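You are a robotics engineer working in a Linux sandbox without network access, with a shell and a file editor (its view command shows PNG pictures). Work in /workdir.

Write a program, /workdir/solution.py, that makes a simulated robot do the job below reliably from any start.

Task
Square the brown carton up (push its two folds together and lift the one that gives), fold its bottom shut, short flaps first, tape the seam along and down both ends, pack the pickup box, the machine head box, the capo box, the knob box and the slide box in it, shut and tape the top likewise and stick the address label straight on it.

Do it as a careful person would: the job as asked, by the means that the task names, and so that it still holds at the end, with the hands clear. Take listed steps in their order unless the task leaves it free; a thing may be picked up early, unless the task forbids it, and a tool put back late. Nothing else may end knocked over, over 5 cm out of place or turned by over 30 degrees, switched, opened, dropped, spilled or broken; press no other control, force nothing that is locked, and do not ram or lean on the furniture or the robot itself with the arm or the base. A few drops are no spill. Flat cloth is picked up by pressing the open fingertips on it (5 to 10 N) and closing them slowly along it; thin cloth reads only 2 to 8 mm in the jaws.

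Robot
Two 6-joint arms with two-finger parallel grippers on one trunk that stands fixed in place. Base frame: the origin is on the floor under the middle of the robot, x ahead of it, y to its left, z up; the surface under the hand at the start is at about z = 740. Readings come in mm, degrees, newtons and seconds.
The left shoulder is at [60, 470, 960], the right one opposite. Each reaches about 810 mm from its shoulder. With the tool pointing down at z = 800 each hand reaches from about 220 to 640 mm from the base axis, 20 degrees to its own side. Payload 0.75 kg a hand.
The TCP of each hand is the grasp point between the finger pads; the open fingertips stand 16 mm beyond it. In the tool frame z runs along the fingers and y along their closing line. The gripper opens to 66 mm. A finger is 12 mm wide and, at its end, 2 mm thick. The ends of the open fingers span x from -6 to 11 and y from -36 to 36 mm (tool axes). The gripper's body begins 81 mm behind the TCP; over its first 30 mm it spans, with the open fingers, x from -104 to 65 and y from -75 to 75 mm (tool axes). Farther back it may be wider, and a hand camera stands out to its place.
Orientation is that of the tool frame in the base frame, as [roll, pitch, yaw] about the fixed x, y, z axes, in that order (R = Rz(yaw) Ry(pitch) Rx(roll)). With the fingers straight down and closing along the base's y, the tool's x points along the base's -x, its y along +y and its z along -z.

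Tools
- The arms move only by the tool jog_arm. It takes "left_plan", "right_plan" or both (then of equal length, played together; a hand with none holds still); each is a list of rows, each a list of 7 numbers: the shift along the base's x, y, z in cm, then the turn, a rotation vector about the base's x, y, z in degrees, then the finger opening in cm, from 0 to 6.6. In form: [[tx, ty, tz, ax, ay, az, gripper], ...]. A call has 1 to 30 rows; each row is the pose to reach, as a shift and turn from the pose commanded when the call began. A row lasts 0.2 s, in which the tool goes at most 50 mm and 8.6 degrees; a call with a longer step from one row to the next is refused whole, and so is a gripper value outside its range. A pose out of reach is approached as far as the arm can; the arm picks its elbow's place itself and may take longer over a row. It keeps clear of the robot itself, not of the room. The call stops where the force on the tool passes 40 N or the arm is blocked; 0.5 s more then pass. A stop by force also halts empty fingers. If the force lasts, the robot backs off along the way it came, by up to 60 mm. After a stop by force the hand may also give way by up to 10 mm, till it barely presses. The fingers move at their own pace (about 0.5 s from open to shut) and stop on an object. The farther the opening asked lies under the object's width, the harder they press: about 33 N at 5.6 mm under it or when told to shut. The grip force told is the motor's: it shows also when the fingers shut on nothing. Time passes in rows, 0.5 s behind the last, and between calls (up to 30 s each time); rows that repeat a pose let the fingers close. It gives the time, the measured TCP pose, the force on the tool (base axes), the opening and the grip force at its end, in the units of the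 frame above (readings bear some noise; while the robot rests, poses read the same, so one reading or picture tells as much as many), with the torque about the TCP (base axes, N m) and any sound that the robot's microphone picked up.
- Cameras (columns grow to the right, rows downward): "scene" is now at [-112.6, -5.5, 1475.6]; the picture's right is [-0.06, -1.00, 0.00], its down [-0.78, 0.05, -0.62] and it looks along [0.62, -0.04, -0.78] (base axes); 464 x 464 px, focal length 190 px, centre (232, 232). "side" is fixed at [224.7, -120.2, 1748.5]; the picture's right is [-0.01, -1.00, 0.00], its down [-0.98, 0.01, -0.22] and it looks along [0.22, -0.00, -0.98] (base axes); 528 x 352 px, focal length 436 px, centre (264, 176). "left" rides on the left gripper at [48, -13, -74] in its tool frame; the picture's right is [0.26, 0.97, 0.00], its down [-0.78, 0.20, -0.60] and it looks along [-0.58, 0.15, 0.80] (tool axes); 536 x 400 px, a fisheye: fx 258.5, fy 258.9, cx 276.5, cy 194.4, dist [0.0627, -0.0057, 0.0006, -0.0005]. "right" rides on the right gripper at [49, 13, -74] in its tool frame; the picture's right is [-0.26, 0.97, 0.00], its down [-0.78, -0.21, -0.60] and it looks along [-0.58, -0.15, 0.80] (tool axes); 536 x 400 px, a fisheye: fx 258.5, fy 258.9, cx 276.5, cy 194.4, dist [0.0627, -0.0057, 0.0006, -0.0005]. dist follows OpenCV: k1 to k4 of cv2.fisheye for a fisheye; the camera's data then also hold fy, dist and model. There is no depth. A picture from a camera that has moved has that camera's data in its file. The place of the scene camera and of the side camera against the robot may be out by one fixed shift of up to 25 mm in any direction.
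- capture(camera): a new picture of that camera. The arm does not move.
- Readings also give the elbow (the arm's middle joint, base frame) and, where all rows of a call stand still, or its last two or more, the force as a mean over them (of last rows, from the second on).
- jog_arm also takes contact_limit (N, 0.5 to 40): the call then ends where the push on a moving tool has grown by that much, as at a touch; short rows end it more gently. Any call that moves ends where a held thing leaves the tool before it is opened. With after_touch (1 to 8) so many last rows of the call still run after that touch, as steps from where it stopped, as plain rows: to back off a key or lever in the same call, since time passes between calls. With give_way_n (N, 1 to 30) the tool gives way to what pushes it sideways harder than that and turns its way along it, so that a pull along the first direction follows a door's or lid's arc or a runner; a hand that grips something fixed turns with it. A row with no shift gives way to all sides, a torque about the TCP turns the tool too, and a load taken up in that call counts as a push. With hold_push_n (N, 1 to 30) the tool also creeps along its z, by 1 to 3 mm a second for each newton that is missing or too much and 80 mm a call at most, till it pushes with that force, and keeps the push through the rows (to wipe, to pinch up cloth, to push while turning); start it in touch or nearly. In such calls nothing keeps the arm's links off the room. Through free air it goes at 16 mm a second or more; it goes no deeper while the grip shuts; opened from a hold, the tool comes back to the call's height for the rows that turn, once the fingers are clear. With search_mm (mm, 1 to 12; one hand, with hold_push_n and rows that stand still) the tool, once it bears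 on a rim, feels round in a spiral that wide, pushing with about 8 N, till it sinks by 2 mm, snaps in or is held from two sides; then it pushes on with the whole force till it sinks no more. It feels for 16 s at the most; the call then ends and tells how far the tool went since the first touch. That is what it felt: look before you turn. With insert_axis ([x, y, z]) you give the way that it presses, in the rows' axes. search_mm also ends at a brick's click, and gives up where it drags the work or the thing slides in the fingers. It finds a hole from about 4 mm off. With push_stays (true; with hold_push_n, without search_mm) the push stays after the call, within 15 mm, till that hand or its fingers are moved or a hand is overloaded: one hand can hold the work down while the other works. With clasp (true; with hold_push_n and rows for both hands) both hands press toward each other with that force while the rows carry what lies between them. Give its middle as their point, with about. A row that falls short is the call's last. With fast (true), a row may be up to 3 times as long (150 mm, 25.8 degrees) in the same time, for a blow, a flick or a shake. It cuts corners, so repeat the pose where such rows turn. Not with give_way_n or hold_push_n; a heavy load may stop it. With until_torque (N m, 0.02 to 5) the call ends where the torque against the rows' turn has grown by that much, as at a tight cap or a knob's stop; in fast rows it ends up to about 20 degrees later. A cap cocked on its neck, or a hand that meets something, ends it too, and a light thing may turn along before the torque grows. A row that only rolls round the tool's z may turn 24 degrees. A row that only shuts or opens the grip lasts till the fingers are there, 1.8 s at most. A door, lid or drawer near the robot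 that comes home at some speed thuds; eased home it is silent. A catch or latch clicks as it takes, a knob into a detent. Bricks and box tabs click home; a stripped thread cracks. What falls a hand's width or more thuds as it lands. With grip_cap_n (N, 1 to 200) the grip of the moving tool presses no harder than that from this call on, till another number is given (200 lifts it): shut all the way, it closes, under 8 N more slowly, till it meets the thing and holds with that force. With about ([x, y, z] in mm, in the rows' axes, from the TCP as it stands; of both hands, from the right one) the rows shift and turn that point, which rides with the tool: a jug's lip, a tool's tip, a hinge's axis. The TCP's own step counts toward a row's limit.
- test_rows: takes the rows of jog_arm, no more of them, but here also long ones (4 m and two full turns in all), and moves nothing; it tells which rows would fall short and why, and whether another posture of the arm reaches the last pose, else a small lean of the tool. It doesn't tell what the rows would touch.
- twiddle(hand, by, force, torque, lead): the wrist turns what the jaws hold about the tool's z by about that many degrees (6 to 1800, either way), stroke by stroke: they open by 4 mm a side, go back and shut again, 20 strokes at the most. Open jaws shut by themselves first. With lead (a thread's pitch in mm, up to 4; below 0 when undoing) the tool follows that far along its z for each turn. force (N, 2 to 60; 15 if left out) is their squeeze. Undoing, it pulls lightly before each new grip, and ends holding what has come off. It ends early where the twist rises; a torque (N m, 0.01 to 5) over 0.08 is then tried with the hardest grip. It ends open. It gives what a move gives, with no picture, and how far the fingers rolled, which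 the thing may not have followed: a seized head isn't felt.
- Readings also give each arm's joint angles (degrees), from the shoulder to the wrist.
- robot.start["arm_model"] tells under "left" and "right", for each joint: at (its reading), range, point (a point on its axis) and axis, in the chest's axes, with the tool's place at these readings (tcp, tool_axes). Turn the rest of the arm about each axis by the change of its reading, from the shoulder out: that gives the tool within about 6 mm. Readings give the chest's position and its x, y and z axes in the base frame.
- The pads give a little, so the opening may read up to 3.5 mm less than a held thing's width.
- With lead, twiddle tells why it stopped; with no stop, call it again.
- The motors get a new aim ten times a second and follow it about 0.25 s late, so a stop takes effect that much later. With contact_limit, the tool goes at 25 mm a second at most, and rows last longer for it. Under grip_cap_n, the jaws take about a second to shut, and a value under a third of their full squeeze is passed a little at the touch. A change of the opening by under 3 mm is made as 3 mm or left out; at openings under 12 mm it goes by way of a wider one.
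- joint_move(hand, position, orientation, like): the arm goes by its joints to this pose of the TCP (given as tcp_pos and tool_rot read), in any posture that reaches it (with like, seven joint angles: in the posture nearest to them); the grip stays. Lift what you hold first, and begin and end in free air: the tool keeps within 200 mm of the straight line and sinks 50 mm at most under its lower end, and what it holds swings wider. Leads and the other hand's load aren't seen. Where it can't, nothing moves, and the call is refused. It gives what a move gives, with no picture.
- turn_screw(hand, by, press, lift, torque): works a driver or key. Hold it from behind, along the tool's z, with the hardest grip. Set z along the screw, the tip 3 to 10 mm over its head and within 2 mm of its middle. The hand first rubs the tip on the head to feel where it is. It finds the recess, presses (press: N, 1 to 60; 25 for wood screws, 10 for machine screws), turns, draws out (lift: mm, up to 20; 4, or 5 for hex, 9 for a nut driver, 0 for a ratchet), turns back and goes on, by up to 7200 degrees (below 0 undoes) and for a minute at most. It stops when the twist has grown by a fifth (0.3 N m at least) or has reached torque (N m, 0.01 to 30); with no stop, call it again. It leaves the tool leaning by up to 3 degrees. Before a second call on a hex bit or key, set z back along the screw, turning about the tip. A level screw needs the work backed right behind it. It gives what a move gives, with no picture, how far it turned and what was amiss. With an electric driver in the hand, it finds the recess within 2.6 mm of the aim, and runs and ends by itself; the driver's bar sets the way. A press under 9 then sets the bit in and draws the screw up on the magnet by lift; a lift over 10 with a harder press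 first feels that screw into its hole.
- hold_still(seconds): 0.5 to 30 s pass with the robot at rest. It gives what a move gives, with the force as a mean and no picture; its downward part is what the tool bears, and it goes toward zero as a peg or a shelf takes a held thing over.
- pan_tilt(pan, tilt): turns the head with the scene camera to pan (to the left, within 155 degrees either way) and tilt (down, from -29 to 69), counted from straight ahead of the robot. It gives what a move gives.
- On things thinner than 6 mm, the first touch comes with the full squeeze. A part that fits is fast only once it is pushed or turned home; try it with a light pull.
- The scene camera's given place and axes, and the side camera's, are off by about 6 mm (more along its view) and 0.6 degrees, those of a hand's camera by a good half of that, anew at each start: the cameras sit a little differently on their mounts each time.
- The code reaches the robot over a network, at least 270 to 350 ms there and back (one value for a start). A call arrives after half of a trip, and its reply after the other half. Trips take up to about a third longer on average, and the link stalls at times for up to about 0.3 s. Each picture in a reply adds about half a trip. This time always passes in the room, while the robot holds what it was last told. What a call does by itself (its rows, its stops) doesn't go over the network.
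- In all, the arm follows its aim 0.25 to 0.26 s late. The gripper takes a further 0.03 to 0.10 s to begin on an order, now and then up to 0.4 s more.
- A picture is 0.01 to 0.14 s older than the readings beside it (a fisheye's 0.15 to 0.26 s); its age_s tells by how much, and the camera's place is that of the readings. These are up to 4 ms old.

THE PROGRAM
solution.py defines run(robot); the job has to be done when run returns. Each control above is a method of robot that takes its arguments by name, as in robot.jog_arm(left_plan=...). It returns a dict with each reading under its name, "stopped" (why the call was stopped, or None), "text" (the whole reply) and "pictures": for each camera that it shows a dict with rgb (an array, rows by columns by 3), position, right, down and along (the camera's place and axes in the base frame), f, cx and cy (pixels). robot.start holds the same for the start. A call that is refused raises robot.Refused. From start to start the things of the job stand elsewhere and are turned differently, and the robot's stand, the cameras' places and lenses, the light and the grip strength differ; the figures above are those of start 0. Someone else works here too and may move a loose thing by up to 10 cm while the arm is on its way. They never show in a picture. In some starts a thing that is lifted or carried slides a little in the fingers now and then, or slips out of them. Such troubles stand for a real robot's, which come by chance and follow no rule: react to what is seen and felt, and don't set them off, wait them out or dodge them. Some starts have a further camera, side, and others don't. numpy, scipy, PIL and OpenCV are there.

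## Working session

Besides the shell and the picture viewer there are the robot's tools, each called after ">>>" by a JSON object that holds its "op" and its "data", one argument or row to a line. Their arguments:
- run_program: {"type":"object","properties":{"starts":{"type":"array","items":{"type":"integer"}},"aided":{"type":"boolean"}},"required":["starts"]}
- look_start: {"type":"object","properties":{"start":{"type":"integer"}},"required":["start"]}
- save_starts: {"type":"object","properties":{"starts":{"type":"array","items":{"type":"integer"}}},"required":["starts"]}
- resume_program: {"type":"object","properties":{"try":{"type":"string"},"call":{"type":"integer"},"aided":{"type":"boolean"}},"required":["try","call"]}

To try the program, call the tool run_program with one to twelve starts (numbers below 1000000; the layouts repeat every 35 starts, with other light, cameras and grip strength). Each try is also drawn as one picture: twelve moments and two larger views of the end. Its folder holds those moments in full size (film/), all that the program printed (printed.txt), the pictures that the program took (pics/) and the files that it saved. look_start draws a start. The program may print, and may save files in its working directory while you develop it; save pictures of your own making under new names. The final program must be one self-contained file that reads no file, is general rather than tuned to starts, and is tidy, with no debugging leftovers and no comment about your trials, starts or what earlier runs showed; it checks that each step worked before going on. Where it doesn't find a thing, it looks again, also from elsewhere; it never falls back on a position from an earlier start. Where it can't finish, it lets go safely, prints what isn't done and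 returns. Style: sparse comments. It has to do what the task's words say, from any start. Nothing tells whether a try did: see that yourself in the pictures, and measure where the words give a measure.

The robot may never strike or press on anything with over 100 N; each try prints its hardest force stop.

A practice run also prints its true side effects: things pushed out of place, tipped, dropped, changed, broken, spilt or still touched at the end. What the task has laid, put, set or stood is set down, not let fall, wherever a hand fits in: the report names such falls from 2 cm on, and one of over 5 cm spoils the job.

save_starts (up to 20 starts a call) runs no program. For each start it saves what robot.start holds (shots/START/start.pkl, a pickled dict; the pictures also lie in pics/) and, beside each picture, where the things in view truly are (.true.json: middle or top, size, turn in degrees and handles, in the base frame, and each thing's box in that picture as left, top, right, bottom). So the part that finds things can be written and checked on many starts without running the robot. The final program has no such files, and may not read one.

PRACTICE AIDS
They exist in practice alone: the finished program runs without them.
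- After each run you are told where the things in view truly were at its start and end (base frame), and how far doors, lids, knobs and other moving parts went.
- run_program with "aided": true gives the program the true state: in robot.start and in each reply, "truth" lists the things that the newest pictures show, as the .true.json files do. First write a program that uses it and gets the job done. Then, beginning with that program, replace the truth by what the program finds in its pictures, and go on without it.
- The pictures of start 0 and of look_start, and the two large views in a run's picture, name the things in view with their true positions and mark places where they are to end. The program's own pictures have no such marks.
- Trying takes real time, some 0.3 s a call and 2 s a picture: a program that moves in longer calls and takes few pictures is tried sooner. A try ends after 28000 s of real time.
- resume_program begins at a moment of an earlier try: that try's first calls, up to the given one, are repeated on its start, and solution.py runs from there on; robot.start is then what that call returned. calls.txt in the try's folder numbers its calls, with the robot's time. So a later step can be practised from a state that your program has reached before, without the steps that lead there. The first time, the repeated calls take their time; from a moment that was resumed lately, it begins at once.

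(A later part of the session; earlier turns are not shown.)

>>> {"op": "run_program", "data": {
  "starts": [1,5,7,9,10,11,12,15],
  "aided": true
}}

```text
start 1: the program ran to its end; ended at 1970 s after 1079 calls; force stops 0; side effects: none; picture: runs/089_start1/film.png
truly, at the start (base frame, mm): brown carton middle [438.0, -217.0, 742.0], turned -67.0 degrees; pickup box middle [350.0, 136.0, 759.0], turned -89.0 degrees; brown carton inside top [397.0, -234.0, 823.0], turned -67.0 degrees; machine head box middle [455.0, 163.0, 756.0], turned -52.0 degrees; capo box middle [606.0, -79.0, 753.0], turned 22.0 degrees; knob box middle [485.0, 35.0, 754.0], turned 28.0 degrees; slide box middle [379.0, -15.0, 756.0], turned -25.0 degrees; address label middle [604.0, 77.0, 815.0], turned -61.0 degrees; brown carton left bottom flap middle [342.0, -214.0, 748.0], turned to 0.0 degrees (shut 90.0, open 0.0); brown carton front bottom flap middle [354.0, -252.0, 742.0], turned to 0.0 degrees (shut 90.0, open 0.0); brown carton left wall middle [423.0, -180.0, 748.0], turned to 2.0 degrees (shut 90.0, open 0.0); brown carton left top flap middle [504.0, -146.0, 748.0], turned to 0.0 degrees (shut 90.0, open 0.0); brown carton back bottom flap middle [415.0, -400.0, 751.0], turned to 0.0 degrees (shut 90.0, open 0.0); brown carton front top flap middle [523.0, -182.0, 742.0], turned to 0.0 degrees (shut 90.0, open 0.0); brown carton back wall middle [500.0, -365.0, 751.0], turned to 178.0 degrees (shut 90.0, open 0.0); brown carton back top flap middle [584.0, -330.0, 751.0], turned to 0.0 degrees (shut 90.0, open 0.0)
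truly, at the end (base frame, mm): brown carton middle [445.0, -115.0, 792.0], turned -52.0 degrees; address label middle [347.0, -197.0, 845.0], turned -141.0 degrees; brown carton left top flap middle [334.0, -103.0, 839.0], turned to 89.9 degrees (shut 90.0, open 0.0); brown carton left wall middle [308.0, -72.0, 792.0], turned to 87.6 degrees (shut 90.0, open 0.0); brown carton right top flap middle [431.0, -233.0, 839.0], turned to 90.0 degrees (shut 90.0, open 0.0); brown carton front top flap middle [413.0, -140.0, 843.0], turned to 90.1 degrees (shut 90.0, open 0.0); brown carton back top flap middle [352.0, -196.0, 843.0], turned to 90.2 degrees (shut 90.0, open 0.0); brown carton right wall middle [457.0, -264.0, 792.0], turned to 87.6 degrees (shut 90.0, open 0.0); brown carton back wall middle [320.0, -221.0, 792.0], turned to 92.4 degrees (shut 90.0, open 0.0); label feeder middle [627.0, 89.0, 777.0], turned -61.0 degrees; red tape gun middle [563.0, -583.0, 769.0], turned -4.0 degrees
truly, parts that move: brown carton left bottom flap turns from 90 (shut) to 0 (open) degrees: 0 at the start, 0 to 90 on the way, 89.7 at the end; brown carton front bottom flap turns from 90 (shut) to 0 (open) degrees: 0 at the start, -3.4 to 90.3 on the way, 90 at the end; brown carton left wall turns from 90 (shut) to 0 (open) degrees: 2 at the start, 2 to 91.3 on the way, 87.6 at the end; brown carton left top flap turns from 90 (shut) to 0 (open) degrees: 0 at the start, 0 to 93.4 on the way, 89.9 at the end; brown carton back bottom flap turns from 90 (shut) to 0 (open) degrees: 0 at the start, -4.9 to 90.3 on the way, 90 at the end; brown carton front top flap turns from 90 (shut) to 0 (open) degrees: 0 at the start, -39.2 to 90.3 on the way, 90.1 at the end; brown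 carton back wall turns from 90 (shut) to 0 (open) degrees: 178 at the start, 88.7 to 178 on the way, 92.4 at the end; brown carton back top flap turns from 90 (shut) to 0 (open) degrees: 0 at the start, -34.7 to 90.4 on the way, 90.2 at the end

start 5: the program ran to its end; ended at 2332 s after 1240 calls; force stops 1, the hardest at 40 N; side effects: none; picture: runs/089_start5/film.png
truly, at the start (base frame, mm): brown carton middle [460.0, -280.0, 742.0], turned -90.0 degrees; pickup box middle [329.0, 28.0, 759.0], turned -58.0 degrees; brown carton inside top [415.0, -280.0, 823.0], turned -90.0 degrees; machine head box middle [469.0, 115.0, 756.0], turned -24.0 degrees; capo box middle [329.0, -99.0, 753.0], turned -145.0 degrees; knob box middle [475.0, -88.0, 754.0], turned 3.0 degrees; slide box middle [638.0, -185.0, 756.0], turned 67.0 degrees; address label middle [570.0, 20.0, 815.0], turned -90.0 degrees; brown carton back wall middle [460.0, -440.0, 751.0], turned to 178.0 degrees (shut 90.0, open 0.0); brown carton back bottom flap middle [369.0, -440.0, 751.0], turned to 0.0 degrees (shut 90.0, open 0.0); brown carton back top flap middle [551.0, -440.0, 751.0], turned to 0.0 degrees (shut 90.0, open 0.0); brown carton left wall middle [460.0, -240.0, 748.0], turned to 2.0 degrees (shut 90.0, open 0.0); brown carton front bottom flap middle [369.0, -280.0, 742.0], turned to 0.0 degrees (shut 90.0, open 0.0); brown carton left bottom flap middle [373.0, -240.0, 748.0], turned to 0.0 degrees (shut 90.0, open 0.0); brown carton front top flap middle [551.0, -280.0, 742.0], turned to 0.0 degrees (shut 90.0, open 0.0); label feeder middle [596.0, 20.0, 777.0], turned -90.0 degrees
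truly, at the end (base frame, mm): brown carton middle [456.0, -110.0, 792.0], turned -52.0 degrees; address label middle [361.0, -193.0, 845.0], turned -141.0 degrees; brown carton left top flap middle [344.0, -99.0, 839.0], turned to 89.9 degrees (shut 90.0, open 0.0); brown carton left wall middle [318.0, -68.0, 792.0], turned to 87.6 degrees (shut 90.0, open 0.0); brown carton right top flap middle [443.0, -228.0, 839.0], turned to 89.9 degrees (shut 90.0, open 0.0); brown carton front top flap middle [424.0, -135.0, 843.0], turned to 90.1 degrees (shut 90.0, open 0.0); brown carton back top flap middle [363.0, -192.0, 843.0], turned to 90.2 degrees (shut 90.0, open 0.0); brown carton right wall middle [469.0, -259.0, 792.0], turned to 87.6 degrees (shut 90.0, open 0.0); brown carton back wall middle [332.0, -217.0, 792.0], turned to 92.4 degrees (shut 90.0, open 0.0); label feeder middle [596.0, 20.0, 777.0], turned -90.0 degrees; red tape gun middle [496.0, -710.0, 769.0], turned 10.0 degrees
truly, parts that move: brown carton back wall turns from 90 (shut) to 0 (open) degrees: 178 at the start, 87.8 to 178 on the way, 92.4 at the end; brown carton back bottom flap turns from 90 (shut) to 0 (open) degrees: 0 at the start, -1.7 to 90.3 on the way, 90 at the end; brown carton back top flap turns from 90 (shut) to 0 (open) degrees: 0 at the start, -46.9 to 90.4 on the way, 90.2 at the end; brown carton left wall turns from 90 (shut) to 0 (open) degrees: 2 at the start, 2 to 92.2 on the way, 87.6 at the end; brown carton front bottom flap turns from 90 (shut) to 0 (open) degrees: 0 at the start, -3.5 to 90.4 on the way, 90 at the end; brown carton left bottom flap turns from 90 (shut) to 0 (open) degrees: 0 at the start, 0 to 93.8 on the way, 89.7 at the end; brown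 carton front top flap turns from 90 (shut) to 0 (open) degrees: 0 at the start, -31.3 to 90.3 on the way, 90.1 at the end; brown carton left top flap turns from 90 (shut) to 0 (open) degrees: 0 at the start, 0 to 93.5 on the way, 89.9 at the end
trying again: the capo box doesn't go down
trying again: the capo box has slipped out
trying again: stopped in row 6 (right hand): the force on the tool passed its limit at 40 N (the readings are from after the stop); the commanded pose is now the measured one
trying again: the right arm doesn't get where it is sent
trying again: the right arm doesn't get where it is sent

start 7: the program ran to its end; ended at 1090 s after 550 calls; force stops 0; side effects: none; picture: runs/089_start7/film.png
truly, at the start (base frame, mm): pickup box middle [345.0, 184.0, 759.0], turned 51.0 degrees; brown carton inside top [427.0, -250.0, 823.0], turned -93.0 degrees; machine head box middle [454.0, 183.0, 756.0], turned -62.0 degrees; capo box middle [620.0, -61.0, 753.0], turned -89.0 degrees; knob box middle [467.0, -40.0, 754.0], turned 110.0 degrees; slide box middle [431.0, 64.0, 756.0], turned 58.0 degrees; address label middle [597.0, 100.0, 815.0], turned -106.0 degrees; brown carton left bottom flap middle [386.0, -208.0, 748.0], turned to 0.0 degrees (shut 90.0, open 0.0); brown carton front bottom flap middle [380.0, -248.0, 742.0], turned to 0.0 degrees (shut 90.0, open 0.0); brown carton left wall middle [473.0, -212.0, 748.0], turned to 2.0 degrees (shut 90.0, open 0.0); brown carton back bottom flap middle [372.0, -407.0, 751.0], turned to 0.0 degrees (shut 90.0, open 0.0); brown carton back wall middle [463.0, -412.0, 751.0], turned to 178.0 degrees (shut 90.0, open 0.0); brown carton left top flap middle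 [561.0, -217.0, 748.0], turned to 0.0 degrees (shut 90.0, open 0.0); brown carton front top flap middle [563.0, -257.0, 742.0], turned to 0.0 degrees (shut 90.0, open 0.0); brown carton back top flap middle [554.0, -417.0, 751.0], turned to 0.0 degrees (shut 90.0, open 0.0); label feeder middle [622.0, 93.0, 777.0], turned -106.0 degrees
truly, at the end (base frame, mm): brown carton middle [342.0, -187.0, 871.0], turned -63.0 degrees; pickup box middle [345.0, 183.0, 759.0], turned 51.0 degrees; brown carton inside top [415.0, -150.0, 916.0], turned -63.0 degrees; machine head box middle [454.0, 183.0, 756.0], turned -62.0 degrees; capo box middle [372.0, 420.0, 753.0], turned -180.0 degrees; knob box middle [369.0, 347.0, 754.0], turned 1.0 degrees; slide box middle [371.0, 272.0, 756.0], turned 0.0 degrees; address label middle [597.0, 100.0, 815.0], turned -106.0 degrees; brown carton back bottom flap middle [462.0, -131.0, 947.0], turned to 51.8 degrees (shut 90.0, open 0.0); brown carton front bottom flap middle [361.0, -177.0, 957.0], turned to 32.1 degrees (shut 90.0, open 0.0); brown carton right bottom flap middle [454.0, -224.0, 919.0], turned to 88.5 degrees (shut 90.0, open 0.0); brown carton left bottom flap middle [379.0, -80.0, 920.0], turned to 87.6 degrees (shut 90.0, open 0.0); brown carton back wall middle [490.0, -117.0, 871.0], turned to 91.6 degrees (shut 90.0, open 0.0); brown carton left wall middle [361.0, -43.0, 871.0], turned to 88.4 degrees (shut 90.0, open 0.0); brown carton right wall middle [471.0, -261.0, 871.0], turned to 88.4 degrees (shut 90.0, open 0.0); brown carton front top flap middle [342.0, -187.0, 780.0], turned to 0.2 degrees (shut 90.0, open 0.0)
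truly, parts that move: brown carton left bottom flap turns from 90 (shut) to 0 (open) degrees: 0 at the start, 0 to 90 on the way, 87.6 at the end; brown carton front bottom flap turns from 90 (shut) to 0 (open) degrees: 0 at the start, -3.3 to 67.6 on the way, 32.1 at the end; brown carton left wall turns from 90 (shut) to 0 (open) degrees: 2 at the start, 2 to 91.7 on the way, 88.4 at the end; brown carton back bottom flap turns from 90 (shut) to 0 (open) degrees: 0 at the start, -1.6 to 90.3 on the way, 51.8 at the end; brown carton back wall turns from 90 (shut) to 0 (open) degrees: 178 at the start, 88.3 to 178 on the way, 91.6 at the end; brown carton left top flap turns from 90 (shut) to 0 (open) degrees: 0 at the start, 0 to 0 on the way, 0 at the end; brown carton front top flap turns from 90 (shut) to 0 (open) degrees: 0 at the start, -2.6 to 5.8 on the way, 0.2 at the end; brown carton back top flap turns from 90 (shut) to 0 (open) degrees: 0 at the start, 0 to 2.3 on the way, 0.9 at the end
TROUBLE 4 the flaps don't stay folded

start 9: the program ran to its end; ended at 2229 s after 1222 calls; force stops 0; side effects: none; picture: runs/089_start9/film.png
truly, at the start (base frame, mm): pickup box middle [430.0, -12.0, 759.0], turned -89.0 degrees; brown carton inside top [452.0, -271.0, 823.0], turned -91.0 degrees; machine head box middle [414.0, 126.0, 756.0], turned 20.0 degrees; capo box middle [323.0, -82.0, 753.0], turned -87.0 degrees; knob box middle [507.0, -63.0, 754.0], turned -145.0 degrees; slide box middle [606.0, -99.0, 756.0], turned 149.0 degrees; address label middle [607.0, 31.0, 815.0], turned -86.0 degrees; brown carton left bottom flap middle [410.0, -231.0, 748.0], turned to 0.0 degrees (shut 90.0, open 0.0); brown carton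 front bottom flap middle [405.0, -271.0, 742.0], turned to 0.0 degrees (shut 90.0, open 0.0); brown carton left wall middle [497.0, -232.0, 748.0], turned to 2.0 degrees (shut 90.0, open 0.0); brown carton back bottom flap middle [403.0, -431.0, 751.0], turned to 0.0 degrees (shut 90.0, open 0.0); brown carton back wall middle [494.0, -432.0, 751.0], turned to 178.0 degrees (shut 90.0, open 0.0); brown carton left top flap middle [584.0, -233.0, 748.0], turned to 0.0 degrees (shut 90.0, open 0.0); brown carton front top flap middle [588.0, -273.0, 742.0], turned to 0.0 degrees (shut 90.0, open 0.0); brown carton back top flap middle [586.0, -433.0, 751.0], turned to 0.0 degrees (shut 90.0, open 0.0)
truly, at the end (base frame, mm): brown carton middle [439.0, -130.0, 792.0], turned -53.0 degrees; address label middle [343.0, -213.0, 845.0], turned -142.0 degrees; brown carton right top flap middle [423.0, -247.0, 839.0], turned to 90.0 degrees (shut 90.0, open 0.0); brown carton left top flap middle [328.0, -115.0, 839.0], turned to 90.0 degrees (shut 90.0, open 0.0); brown carton back top flap middle [345.0, -208.0, 843.0], turned to 90.2 degrees (shut 90.0, open 0.0); brown carton left wall middle [303.0, -84.0, 792.0], turned to 87.6 degrees (shut 90.0, open 0.0); brown carton right wall middle [448.0, -279.0, 792.0], turned to 87.6 degrees (shut 90.0, open 0.0); brown carton front top flap middle [407.0, -154.0, 843.0], turned to 90.1 degrees (shut 90.0, open 0.0); brown carton back wall middle [312.0, -233.0, 792.0], turned to 92.4 degrees (shut 90.0, open 0.0); red tape gun middle [503.0, -661.0, 769.0], turned 0.0 degrees; label feeder middle [633.0, 33.0, 777.0], turned -86.0 degrees
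truly, parts that move: brown carton left bottom flap turns from 90 (shut) to 0 (open) degrees: 0 at the start, 0 to 90 on the way, 89.7 at the end; brown carton front bottom flap turns from 90 (shut) to 0 (open) degrees: 0 at the start, -2.8 to 90.3 on the way, 90 at the end; brown carton left wall turns from 90 (shut) to 0 (open) degrees: 2 at the start, 2 to 92.8 on the way, 87.6 at the end; brown carton back bottom flap turns from 90 (shut) to 0 (open) degrees: 0 at the start, -4.1 to 90.3 on the way, 90 at the end; brown carton back wall turns from 90 (shut) to 0 (open) degrees: 178 at the start, 87.2 to 178 on the way, 92.4 at the end; brown carton left top flap turns from 90 (shut) to 0 (open) degrees: 0 at the start, 0 to 93.3 on the way, 90 at the end; brown carton front top flap turns from 90 (shut) to 0 (open) degrees: 0 at the start, -40.1 to 90.3 on the way, 90.1 at the end; brown carton back top flap turns from 90 (shut) to 0 (open) degrees: 0 at the start, -33.3 to 90.5 on the way, 90.2 at the end

start 10: the program ran to its end; ended at 2557 s after 1371 calls; force stops 1, the hardest at 40 N; side effects: none; picture: runs/089_start10/film.png
truly, at the start (base frame, mm): brown carton middle [444.0, -293.0, 742.0], turned -87.0 degrees; pickup box middle [386.0, 151.0, 759.0], turned 47.0 degrees; brown carton inside top [400.0, -295.0, 823.0], turned -87.0 degrees; machine head box middle [495.0, 45.0, 756.0], turned -107.0 degrees; capo box middle [331.0, 5.0, 753.0], turned 132.0 degrees; knob box middle [433.0, -111.0, 754.0], turned 15.0 degrees; slide box middle [642.0, -175.0, 756.0], turned 131.0 degrees; address label middle [597.0, 43.0, 815.0], turned -101.0 degrees; brown carton front bottom flap middle [353.0, -298.0, 742.0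], turned to 0.0 degrees (shut 90.0, open 0.0); brown carton back bottom flap middle [362.0, -458.0, 751.0], turned to 0.0 degrees (shut 90.0, open 0.0); brown carton left bottom flap middle [355.0, -258.0, 748.0], turned to 0.0 degrees (shut 90.0, open 0.0); brown carton back wall middle [453.0, -453.0, 751.0], turned to 178.0 degrees (shut 90.0, open 0.0); brown carton left wall middle [442.0, -253.0, 748.0], turned to 2.0 degrees (shut 90.0, open 0.0); brown carton front top flap middle [536.0, -288.0, 742.0], turned to 0.0 degrees (shut 90.0, open 0.0); brown carton back top flap middle [545.0, -447.0, 751.0], turned to 0.0 degrees (shut 90.0, open 0.0); brown carton left top flap middle [529.0, -248.0, 748.0], turned to 0.0 degrees (shut 90.0, open 0.0)
truly, at the end (base frame, mm): brown carton middle [435.0, -121.0, 792.0], turned -53.0 degrees; address label middle [336.0, -203.0, 845.0], turned -142.0 degrees; brown carton left top flap middle [324.0, -106.0, 839.0], turned to 89.8 degrees (shut 90.0, open 0.0); brown carton right top flap middle [418.0, -238.0, 839.0], turned to 89.8 degrees (shut 90.0, open 0.0); brown carton left wall middle [298.0, -74.0, 792.0], turned to 87.6 degrees (shut 90.0, open 0.0); brown carton back top flap middle [340.0, -199.0, 843.0], turned to 90.1 degrees (shut 90.0, open 0.0); brown carton right wall middle [444.0, -270.0, 792.0], turned to 87.6 degrees (shut 90.0, open 0.0); brown carton front top flap middle [402.0, -145.0, 843.0], turned to 90.0 degrees (shut 90.0, open 0.0); brown carton back wall middle [307.0, -224.0, 792.0], turned to 92.4 degrees (shut 90.0, open 0.0); label feeder middle [621.0, 38.0, 777.0], turned -102.0 degrees; red tape gun middle [510.0, -736.0, 769.0], turned 21.0 degrees
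truly, parts that move: brown carton front bottom flap turns from 90 (shut) to 0 (open) degrees: 0 at the start, -3.1 to 90.3 on the way, 90 at the end; brown carton back bottom flap turns from 90 (shut) to 0 (open) degrees: 0 at the start, -1.7 to 90.3 on the way, 90 at the end; brown carton left bottom flap turns from 90 (shut) to 0 (open) degrees: 0 at the start, 0 to 92.2 on the way, 89.7 at the end; brown carton back wall turns from 90 (shut) to 0 (open) degrees: 178 at the start, 87.7 to 178 on the way, 92.4 at the end; brown carton left wall turns from 90 (shut) to 0 (open) degrees: 2 at the start, 2 to 92.3 on the way, 87.6 at the end; brown carton front top flap turns from 90 (shut) to 0 (open) degrees: 0 at the start, -38.8 to 90.3 on the way, 90 at the end; brown carton back top flap turns from 90 (shut) to 0 (open) degrees: 0 at the start, -39 to 90.3 on the way, 90.1 at the end; brown carton left top flap turns from 90 (shut) to 0 (open) degrees: 0 at the start, 0 to 93.4 on the way, 89.8 at the end
trying again: stopped in row 4 (right hand): the force on the tool passed its limit at 40 N (the readings are from after the stop); the commanded pose is now the measured one

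start 11: the program ran to its end; ended at 1566 s after 867 calls; force stops 8, the hardest at 61 N; side effects: none; picture: runs/089_start11/film.png
truly, at the start (base frame, mm): brown carton middle [397.0, -192.0, 742.0], turned -68.0 degrees; pickup box middle [425.0, 102.0, 759.0], turned -100.0 degrees; brown carton inside top [356.0, -208.0, 823.0], turned -68.0 degrees; machine head box middle [445.0, 238.0, 756.0], turned -155.0 degrees; capo box middle [347.0, 32.0, 753.0], turned -103.0 degrees; knob box middle [497.0, 52.0, 754.0], turned -84.0 degrees; slide box middle [627.0, -131.0, 756.0], turned 4.0 degrees; address label middle [578.0, 171.0, 815.0], turned -73.0 degrees; brown carton left wall middle [382.0, -155.0, 748.0], turned to 2.0 degrees (shut 90.0, open 0.0); brown carton back wall middle [456.0, -341.0, 751.0], turned to 178.0 degrees (shut 90.0, open 0.0); brown carton front top flap middle [482.0, -158.0, 742.0], turned to 0.0 degrees (shut 90.0, open 0.0); brown carton left top flap middle [463.0, -122.0, 748.0], turned to 0.0 degrees (shut 90.0, open 0.0); brown carton front bottom flap middle [312.0, -226.0, 742.0], turned to 0.0 degrees (shut 90.0, open 0.0); brown carton left bottom flap middle [301.0, -187.0, 748.0], turned to 0.0 degrees (shut 90.0, open 0.0); brown carton back top flap middle [541.0, -307.0, 751.0], turned to 0.0 degrees (shut 90.0, open 0.0); brown carton back bottom flap middle [371.0, -374.0, 751.0], turned to 0.0 degrees (shut 90.0, open 0.0)
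truly, at the end (base frame, mm): brown carton middle [437.0, -127.0, 792.0], turned -52.0 degrees; pickup box middle [404.0, -221.0, 766.0], turned 129.0 degrees; brown carton inside top [372.0, -177.0, 748.0], turned -52.0 degrees; machine head box middle [335.0, -132.0, 763.0], turned 127.0 degrees; capo box middle [405.0, 332.0, 753.0], turned -59.0 degrees; knob box middle [358.0, 277.0, 754.0], turned 179.0 degrees; slide box middle [345.0, 199.0, 756.0], turned 60.0 degrees; address label middle [578.0, 171.0, 815.0], turned -73.0 degrees; label feeder middle [603.0, 179.0, 777.0], turned -73.0 degrees; brown carton back top flap middle [300.0, -241.0, 881.0], turned to -21.1 degrees (shut 90.0, open 0.0); brown carton right top flap middle [449.0, -276.0, 880.0], turned to -0.0 degrees (shut 90.0, open 0.0); brown carton right wall middle [449.0, -276.0, 792.0], turned to 87.6 degrees (shut 90.0, open 0.0); brown carton back wall middle [311.0, -232.0, 792.0], turned to 92.4 degrees (shut 90.0, open 0.0); red tape gun middle [516.0, -547.0, 769.0], turned 22.0 degrees; machine head middle [404.0, 689.0, 765.0], turned 0.0 degrees; machine head middle [348.0, 689.0, 765.0], turned 0.0 degrees
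truly, parts that move: brown carton left wall turns from 90 (shut) to 0 (open) degrees: 2 at the start, 2 to 91.2 on the way, 87.6 at the end; brown carton back wall turns from 90 (shut) to 0 (open) degrees: 178 at the start, 88.8 to 178 on the way, 92.4 at the end; brown carton front top flap turns from 90 (shut) to 0 (open) degrees: 0 at the start, -31.9 to 3.5 on the way, -13.3 at the end; brown carton left top flap turns from 90 (shut) to 0 (open) degrees: 0 at the start, 0 to 0 on the way, 0 at the end; brown carton front bottom flap turns from 90 (shut) to 0 (open) degrees: 0 at the start, -4 to 90.3 on the way, 90.1 at the end; brown carton left bottom flap turns from 90 (shut) to 0 (open) degrees: 0 at the start, 0 to 90 on the way, 89.7 at the end; brown carton back top flap turns from 90 (shut) to 0 (open) degrees: 0 at the start, -46.3 to 6.6 on the way, -21.1 at the end; brown carton back bottom flap turns from 90 (shut) to 0 (open) degrees: 0 at the start, -2 to 90.3 on the way, 90 at the end
trying again: the left arm can't reach [ 410.  -91. 1000.]
trying again: stopped in row 5 (left hand): the force on the tool passed its limit at 52 N (the readings are from after the stop); the commanded pose is now the measured one
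trying again: stopped in row 5 (left hand): the force on the tool passed its limit at 59 N (the readings are from after the stop); the commanded pose is now the measured one
trying again: stopped in row 5 (left hand): the force on the tool passed its limit at 54 N (the readings are from after the stop); the commanded pose is now the measured one
trying again: stopped in row 5 (left hand): the force on the tool passed its limit at 48 N (the readings are from after the stop); the commanded pose is now the measured one
trying again: stopped in row 5 (left hand): the force on the tool passed its limit at 61 N (the readings are from after the stop); the commanded pose is now the measured one
trying again: stopped in row 5 (left hand): the force on the tool passed its limit at 53 N (the readings are from after the stop); the commanded pose is now the measured one
trying again: stopped in row 5 (left hand): the force on the tool passed its limit at 47 N (the readings are from after the stop); the commanded pose is now the measured one
trying again: stopped in row 5 (left hand): the force on the tool passed its limit at 54 N (the readings are from after the stop); the commanded pose is now the measured one
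TROUBLE 9 the capo box isn't packed

start 12: the program ran to its end; ended at 2096 s after 1085 calls; force stops 0; side effects: none; picture: runs/089_start12/film.png
truly, at the start (base frame, mm): brown carton middle [386.0, -117.0, 742.0], turned -71.0 degrees; pickup box middle [283.0, 275.0, 759.0], turned -86.0 degrees; brown carton inside top [344.0, -132.0, 823.0], turned -71.0 degrees; machine head box middle [421.0, 298.0, 756.0], turned 48.0 degrees; capo box middle [388.0, 152.0, 753.0], turned 116.0 degrees; knob box middle [500.0, 97.0, 754.0], turned 130.0 degrees; slide box middle [589.0, 50.0, 756.0], turned 34.0 degrees; address label middle [528.0, 229.0, 815.0], turned -87.0 degrees; brown carton left bottom flap middle [290.0, -108.0, 748.0], turned to 0.0 degrees (shut 90.0, open 0.0); brown carton front bottom flap middle [300.0, -147.0, 742.0], turned to 0.0 degrees (shut 90.0, open 0.0); brown carton left wall middle [373.0, -79.0, 748.0], turned to 2.0 degrees (shut 90.0, open 0.0); label feeder middle [554.0, 231.0, 777.0], turned -87.0 degrees; brown carton back bottom flap middle [353.0, -298.0, 751.0], turned to 0.0 degrees (shut 90.0, open 0.0); brown carton back wall middle [439.0, -268.0, 751.0], turned to 178.0 degrees (shut 90.0, open 0.0); brown carton left top flap middle [455.0, -50.0, 748.0], turned to 0.0 degrees (shut 90.0, open 0.0); brown carton front top flap middle [472.0, -86.0, 742.0], turned to 0.0 degrees (shut 90.0, open 0.0)
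truly, at the end (base frame, mm): brown carton middle [446.0, -135.0, 792.0], turned -55.0 degrees; address label middle [347.0, -207.0, 845.0], turned -144.0 degrees; brown carton right top flap middle [426.0, -250.0, 839.0], turned to 89.9 degrees (shut 90.0, open 0.0); brown carton left top flap middle [334.0, -116.0, 839.0], turned to 89.8 degrees (shut 90.0, open 0.0); label feeder middle [555.0, 230.0, 777.0], turned -87.0 degrees; red tape gun middle [480.0, -506.0, 769.0], turned 2.0 degrees; brown carton left wall middle [310.0, -83.0, 792.0], turned to 89.1 degrees (shut 90.0, open 0.0); brown carton back top flap middle [347.0, -208.0, 843.0], turned to 90.1 degrees (shut 90.0, open 0.0); brown carton right wall middle [450.0, -283.0, 792.0], turned to 89.1 degrees (shut 90.0, open 0.0); brown carton front top flap middle [413.0, -158.0, 843.0], turned to 90.0 degrees (shut 90.0, open 0.0); brown carton back wall middle [314.0, -231.0, 792.0], turned to 90.9 degrees (shut 90.0, open 0.0)
truly, parts that move: brown carton left bottom flap turns from 90 (shut) to 0 (open) degrees: 0 at the start, 0 to 90 on the way, 89.7 at the end; brown carton front bottom flap turns from 90 (shut) to 0 (open) degrees: 0 at the start, -3.4 to 90.3 on the way, 90 at the end; brown carton left wall turns from 90 (shut) to 0 (open) degrees: 2 at the start, 2 to 91 on the way, 89.1 at the end; brown carton back bottom flap turns from 90 (shut) to 0 (open) degrees: 0 at the start, -3.6 to 90.3 on the way, 90 at the end; brown carton back wall turns from 90 (shut) to 0 (open) degrees: 178 at the start, 89 to 178 on the way, 90.9 at the end; brown carton left top flap turns from 90 (shut) to 0 (open) degrees: 0 at the start, 0 to 92.2 on the way, 89.8 at the end; brown carton front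 top flap turns from 90 (shut) to 0 (open) degrees: 0 at the start, -41.2 to 90.3 on the way, 90 at the end; brown carton right bottom flap turns from 90 (shut) to 0 (open) degrees: -0 at the start, -0 to 96.9 on the way, 89.7 at the end
trying again: out of reach

start 15: the program ran to its end; ended at 2222 s after 1186 calls; force stops 0; side effects: none; picture: runs/089_start15/film.png
truly, at the start (base frame, mm): pickup box middle [359.0, 172.0, 759.0], turned 71.0 degrees; brown carton inside top [458.0, -230.0, 823.0], turned -90.0 degrees; machine head box middle [445.0, 130.0, 756.0], turned -93.0 degrees; capo box middle [330.0, -47.0, 753.0], turned -119.0 degrees; knob box middle [487.0, -22.0, 754.0], turned -151.0 degrees; slide box middle [619.0, -41.0, 756.0], turned 165.0 degrees; address label middle [570.0, 120.0, 815.0], turned -90.0 degrees; brown carton front bottom flap middle [411.0, -230.0, 742.0], turned to 0.0 degrees (shut 90.0, open 0.0); brown carton back bottom flap middle [410.0, -390.0, 751.0], turned to 0.0 degrees (shut 90.0, open 0.0); brown carton left bottom flap middle [415.0, -190.0, 748.0], turned to 0.0 degrees (shut 90.0, open 0.0); brown carton back wall middle [501.0, -390.0, 751.0], turned to 178.0 degrees (shut 90.0, open 0.0); brown carton left wall middle [502.0, -190.0, 748.0], turned to 2.0 degrees (shut 90.0, open 0.0); brown carton front top flap middle [593.0, -231.0, 742.0], turned to 0.0 degrees (shut 90.0, open 0.0); brown carton left top flap middle [590.0, -191.0, 748.0], turned to 0.0 degrees (shut 90.0, open 0.0); brown carton back top flap middle [592.0, -391.0, 751.0], turned to 0.0 degrees (shut 90.0, open 0.0); label feeder middle [596.0, 120.0, 777.0], turned -90.0 degrees
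truly, at the end (base frame, mm): brown carton middle [444.0, -114.0, 792.0], turned -53.0 degrees; address label middle [348.0, -193.0, 845.0], turned -141.0 degrees; brown carton left top flap middle [333.0, -100.0, 839.0], turned to 89.9 degrees (shut 90.0, open 0.0); brown carton left wall middle [308.0, -68.0, 792.0], turned to 87.6 degrees (shut 90.0, open 0.0); brown carton right top flap middle [428.0, -232.0, 839.0], turned to 89.9 degrees (shut 90.0, open 0.0); brown carton front top flap middle [412.0, -139.0, 843.0], turned to 90.1 degrees (shut 90.0, open 0.0); label feeder middle [596.0, 120.0, 777.0], turned -90.0 degrees; brown carton back top flap middle [350.0, -193.0, 843.0], turned to 90.2 degrees (shut 90.0, open 0.0); brown carton right wall middle [454.0, -263.0, 792.0], turned to 87.6 degrees (shut 90.0, open 0.0); red tape gun middle [504.0, -602.0, 769.0], turned 16.0 degrees; brown carton back wall middle [317.0, -217.0, 792.0], turned to 92.4 degrees (shut 90.0, open 0.0)
truly, parts that move: brown carton front bottom flap turns from 90 (shut) to 0 (open) degrees: 0 at the start, -3.6 to 90.3 on the way, 90 at the end; brown carton back bottom flap turns from 90 (shut) to 0 (open) degrees: 0 at the start, -3.9 to 90.3 on the way, 90 at the end; brown carton left bottom flap turns from 90 (shut) to 0 (open) degrees: 0 at the start, 0 to 90 on the way, 89.7 at the end; brown carton back wall turns from 90 (shut) to 0 (open) degrees: 178 at the start, 87.6 to 178 on the way, 92.4 at the end; brown carton left wall turns from 90 (shut) to 0 (open) degrees: 2 at the start, 2 to 92.4 on the way, 87.6 at the end; brown carton front top flap turns from 90 (shut) to 0 (open) degrees: 0 at the start, -42.8 to 90.3 on the way, 90.1 at the end; brown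 carton left top flap turns from 90 (shut) to 0 (open) degrees: 0 at the start, 0 to 92.8 on the way, 89.9 at the end; brown carton back top flap turns from 90 (shut) to 0 (open) degrees: 0 at the start, -36.7 to 90.3 on the way, 90.2 at the end
trying again: out of reach
```

```bash
sort -n /tmp/da.out | cut -c1-200 | grep -v "dry ok" ; grep -c "dry ok" /tmp/da.out; grep "trying" /tmp/da.out | cut -c1-220
```

```text
30 3 s 16 [ 378 -182 ] -52 59 l 32 [ 452 -170 ] -66 28 f 57 [ 370 -280 ] -104 36 Trouble: the flat carton doesn't slide
34
```

```bash
cd /workdir; ls; ls runs | tail -20; wc -l dev/*.py; cat /tmp/f
```

```text
__pycache__
dev
pics
runs
shots
solution.py
start0
v
082_start2
082_start26
082_start3
082_start4
082_start6
082_start8
083_start3
084_start13
085_start13
086_start2
087_start13
088_start0
089_start1
089_start10
089_start11
089_start12
089_start15
089_start5
089_start7
089_start9
   116 dev/aid.py
   593 dev/base.py
    24 dev/cam.py
    15 dev/cart.py
     8 dev/ck.py
    22 dev/clasp.py
    35 dev/col.py
   534 dev/core.py
    10 dev/dbg.py
    49 dev/dry.py
   493 dev/eyes.py
    24 dev/f1.py
     6 dev/f2.py
     8 dev/f3.py
    17 dev/f4.py
    19 dev/feas.py
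     1 dev/first.py
    52 dev/flap.py
     8 dev/gp.py
    15 dev/gunlib.py
    15 dev/gunpos.py
     4 dev/head.py
   840 dev/job.py
    32 dev/kin.py
    30 dev/lay.py
    48 dev/lib0.py
    13 dev/main.py
    18 dev/mont.py
    17 dev/moved.py
    12 dev/off.py
    17 dev/ortho.py
    18 dev/pic.py
   272 dev/plans.py
    47 dev/rp.py
   160 dev/sight.py
    52 dev/stub.py
     4 dev/t1.py
     4 dev/t2.py
    12 dev/t3.py
    12 dev/t4.py
     5 dev/t5.py
    29 dev/t6.py
    93 dev/things.py
    15 dev/tidy.py
    10 dev/v1.py
    48 dev/v2.py
    17 dev/v3.py
    21 dev/v4.py
    14 dev/v5.py
    12 dev/v6.py
    21 dev/v7.py
     6 dev/v8.py
    10 dev/v9.py
     7 dev/x1.py
    18 dev/x2.py
     1 dev/x3.py
  4003 total
#!/bin/bash
grep -vE "see (pickup|machine|capo|knob|slide)|begin aim|alt|in the way" | cut -c1-${1:-215} | sed -E 's/ (btf|ltf|ftf|rtf|rbf|fbf|bbf|lbf)=-?0(\.[01])?\b//g; s/  +/ /g; s/ 740\. ?\]/]/; s/ tilt0//'
```

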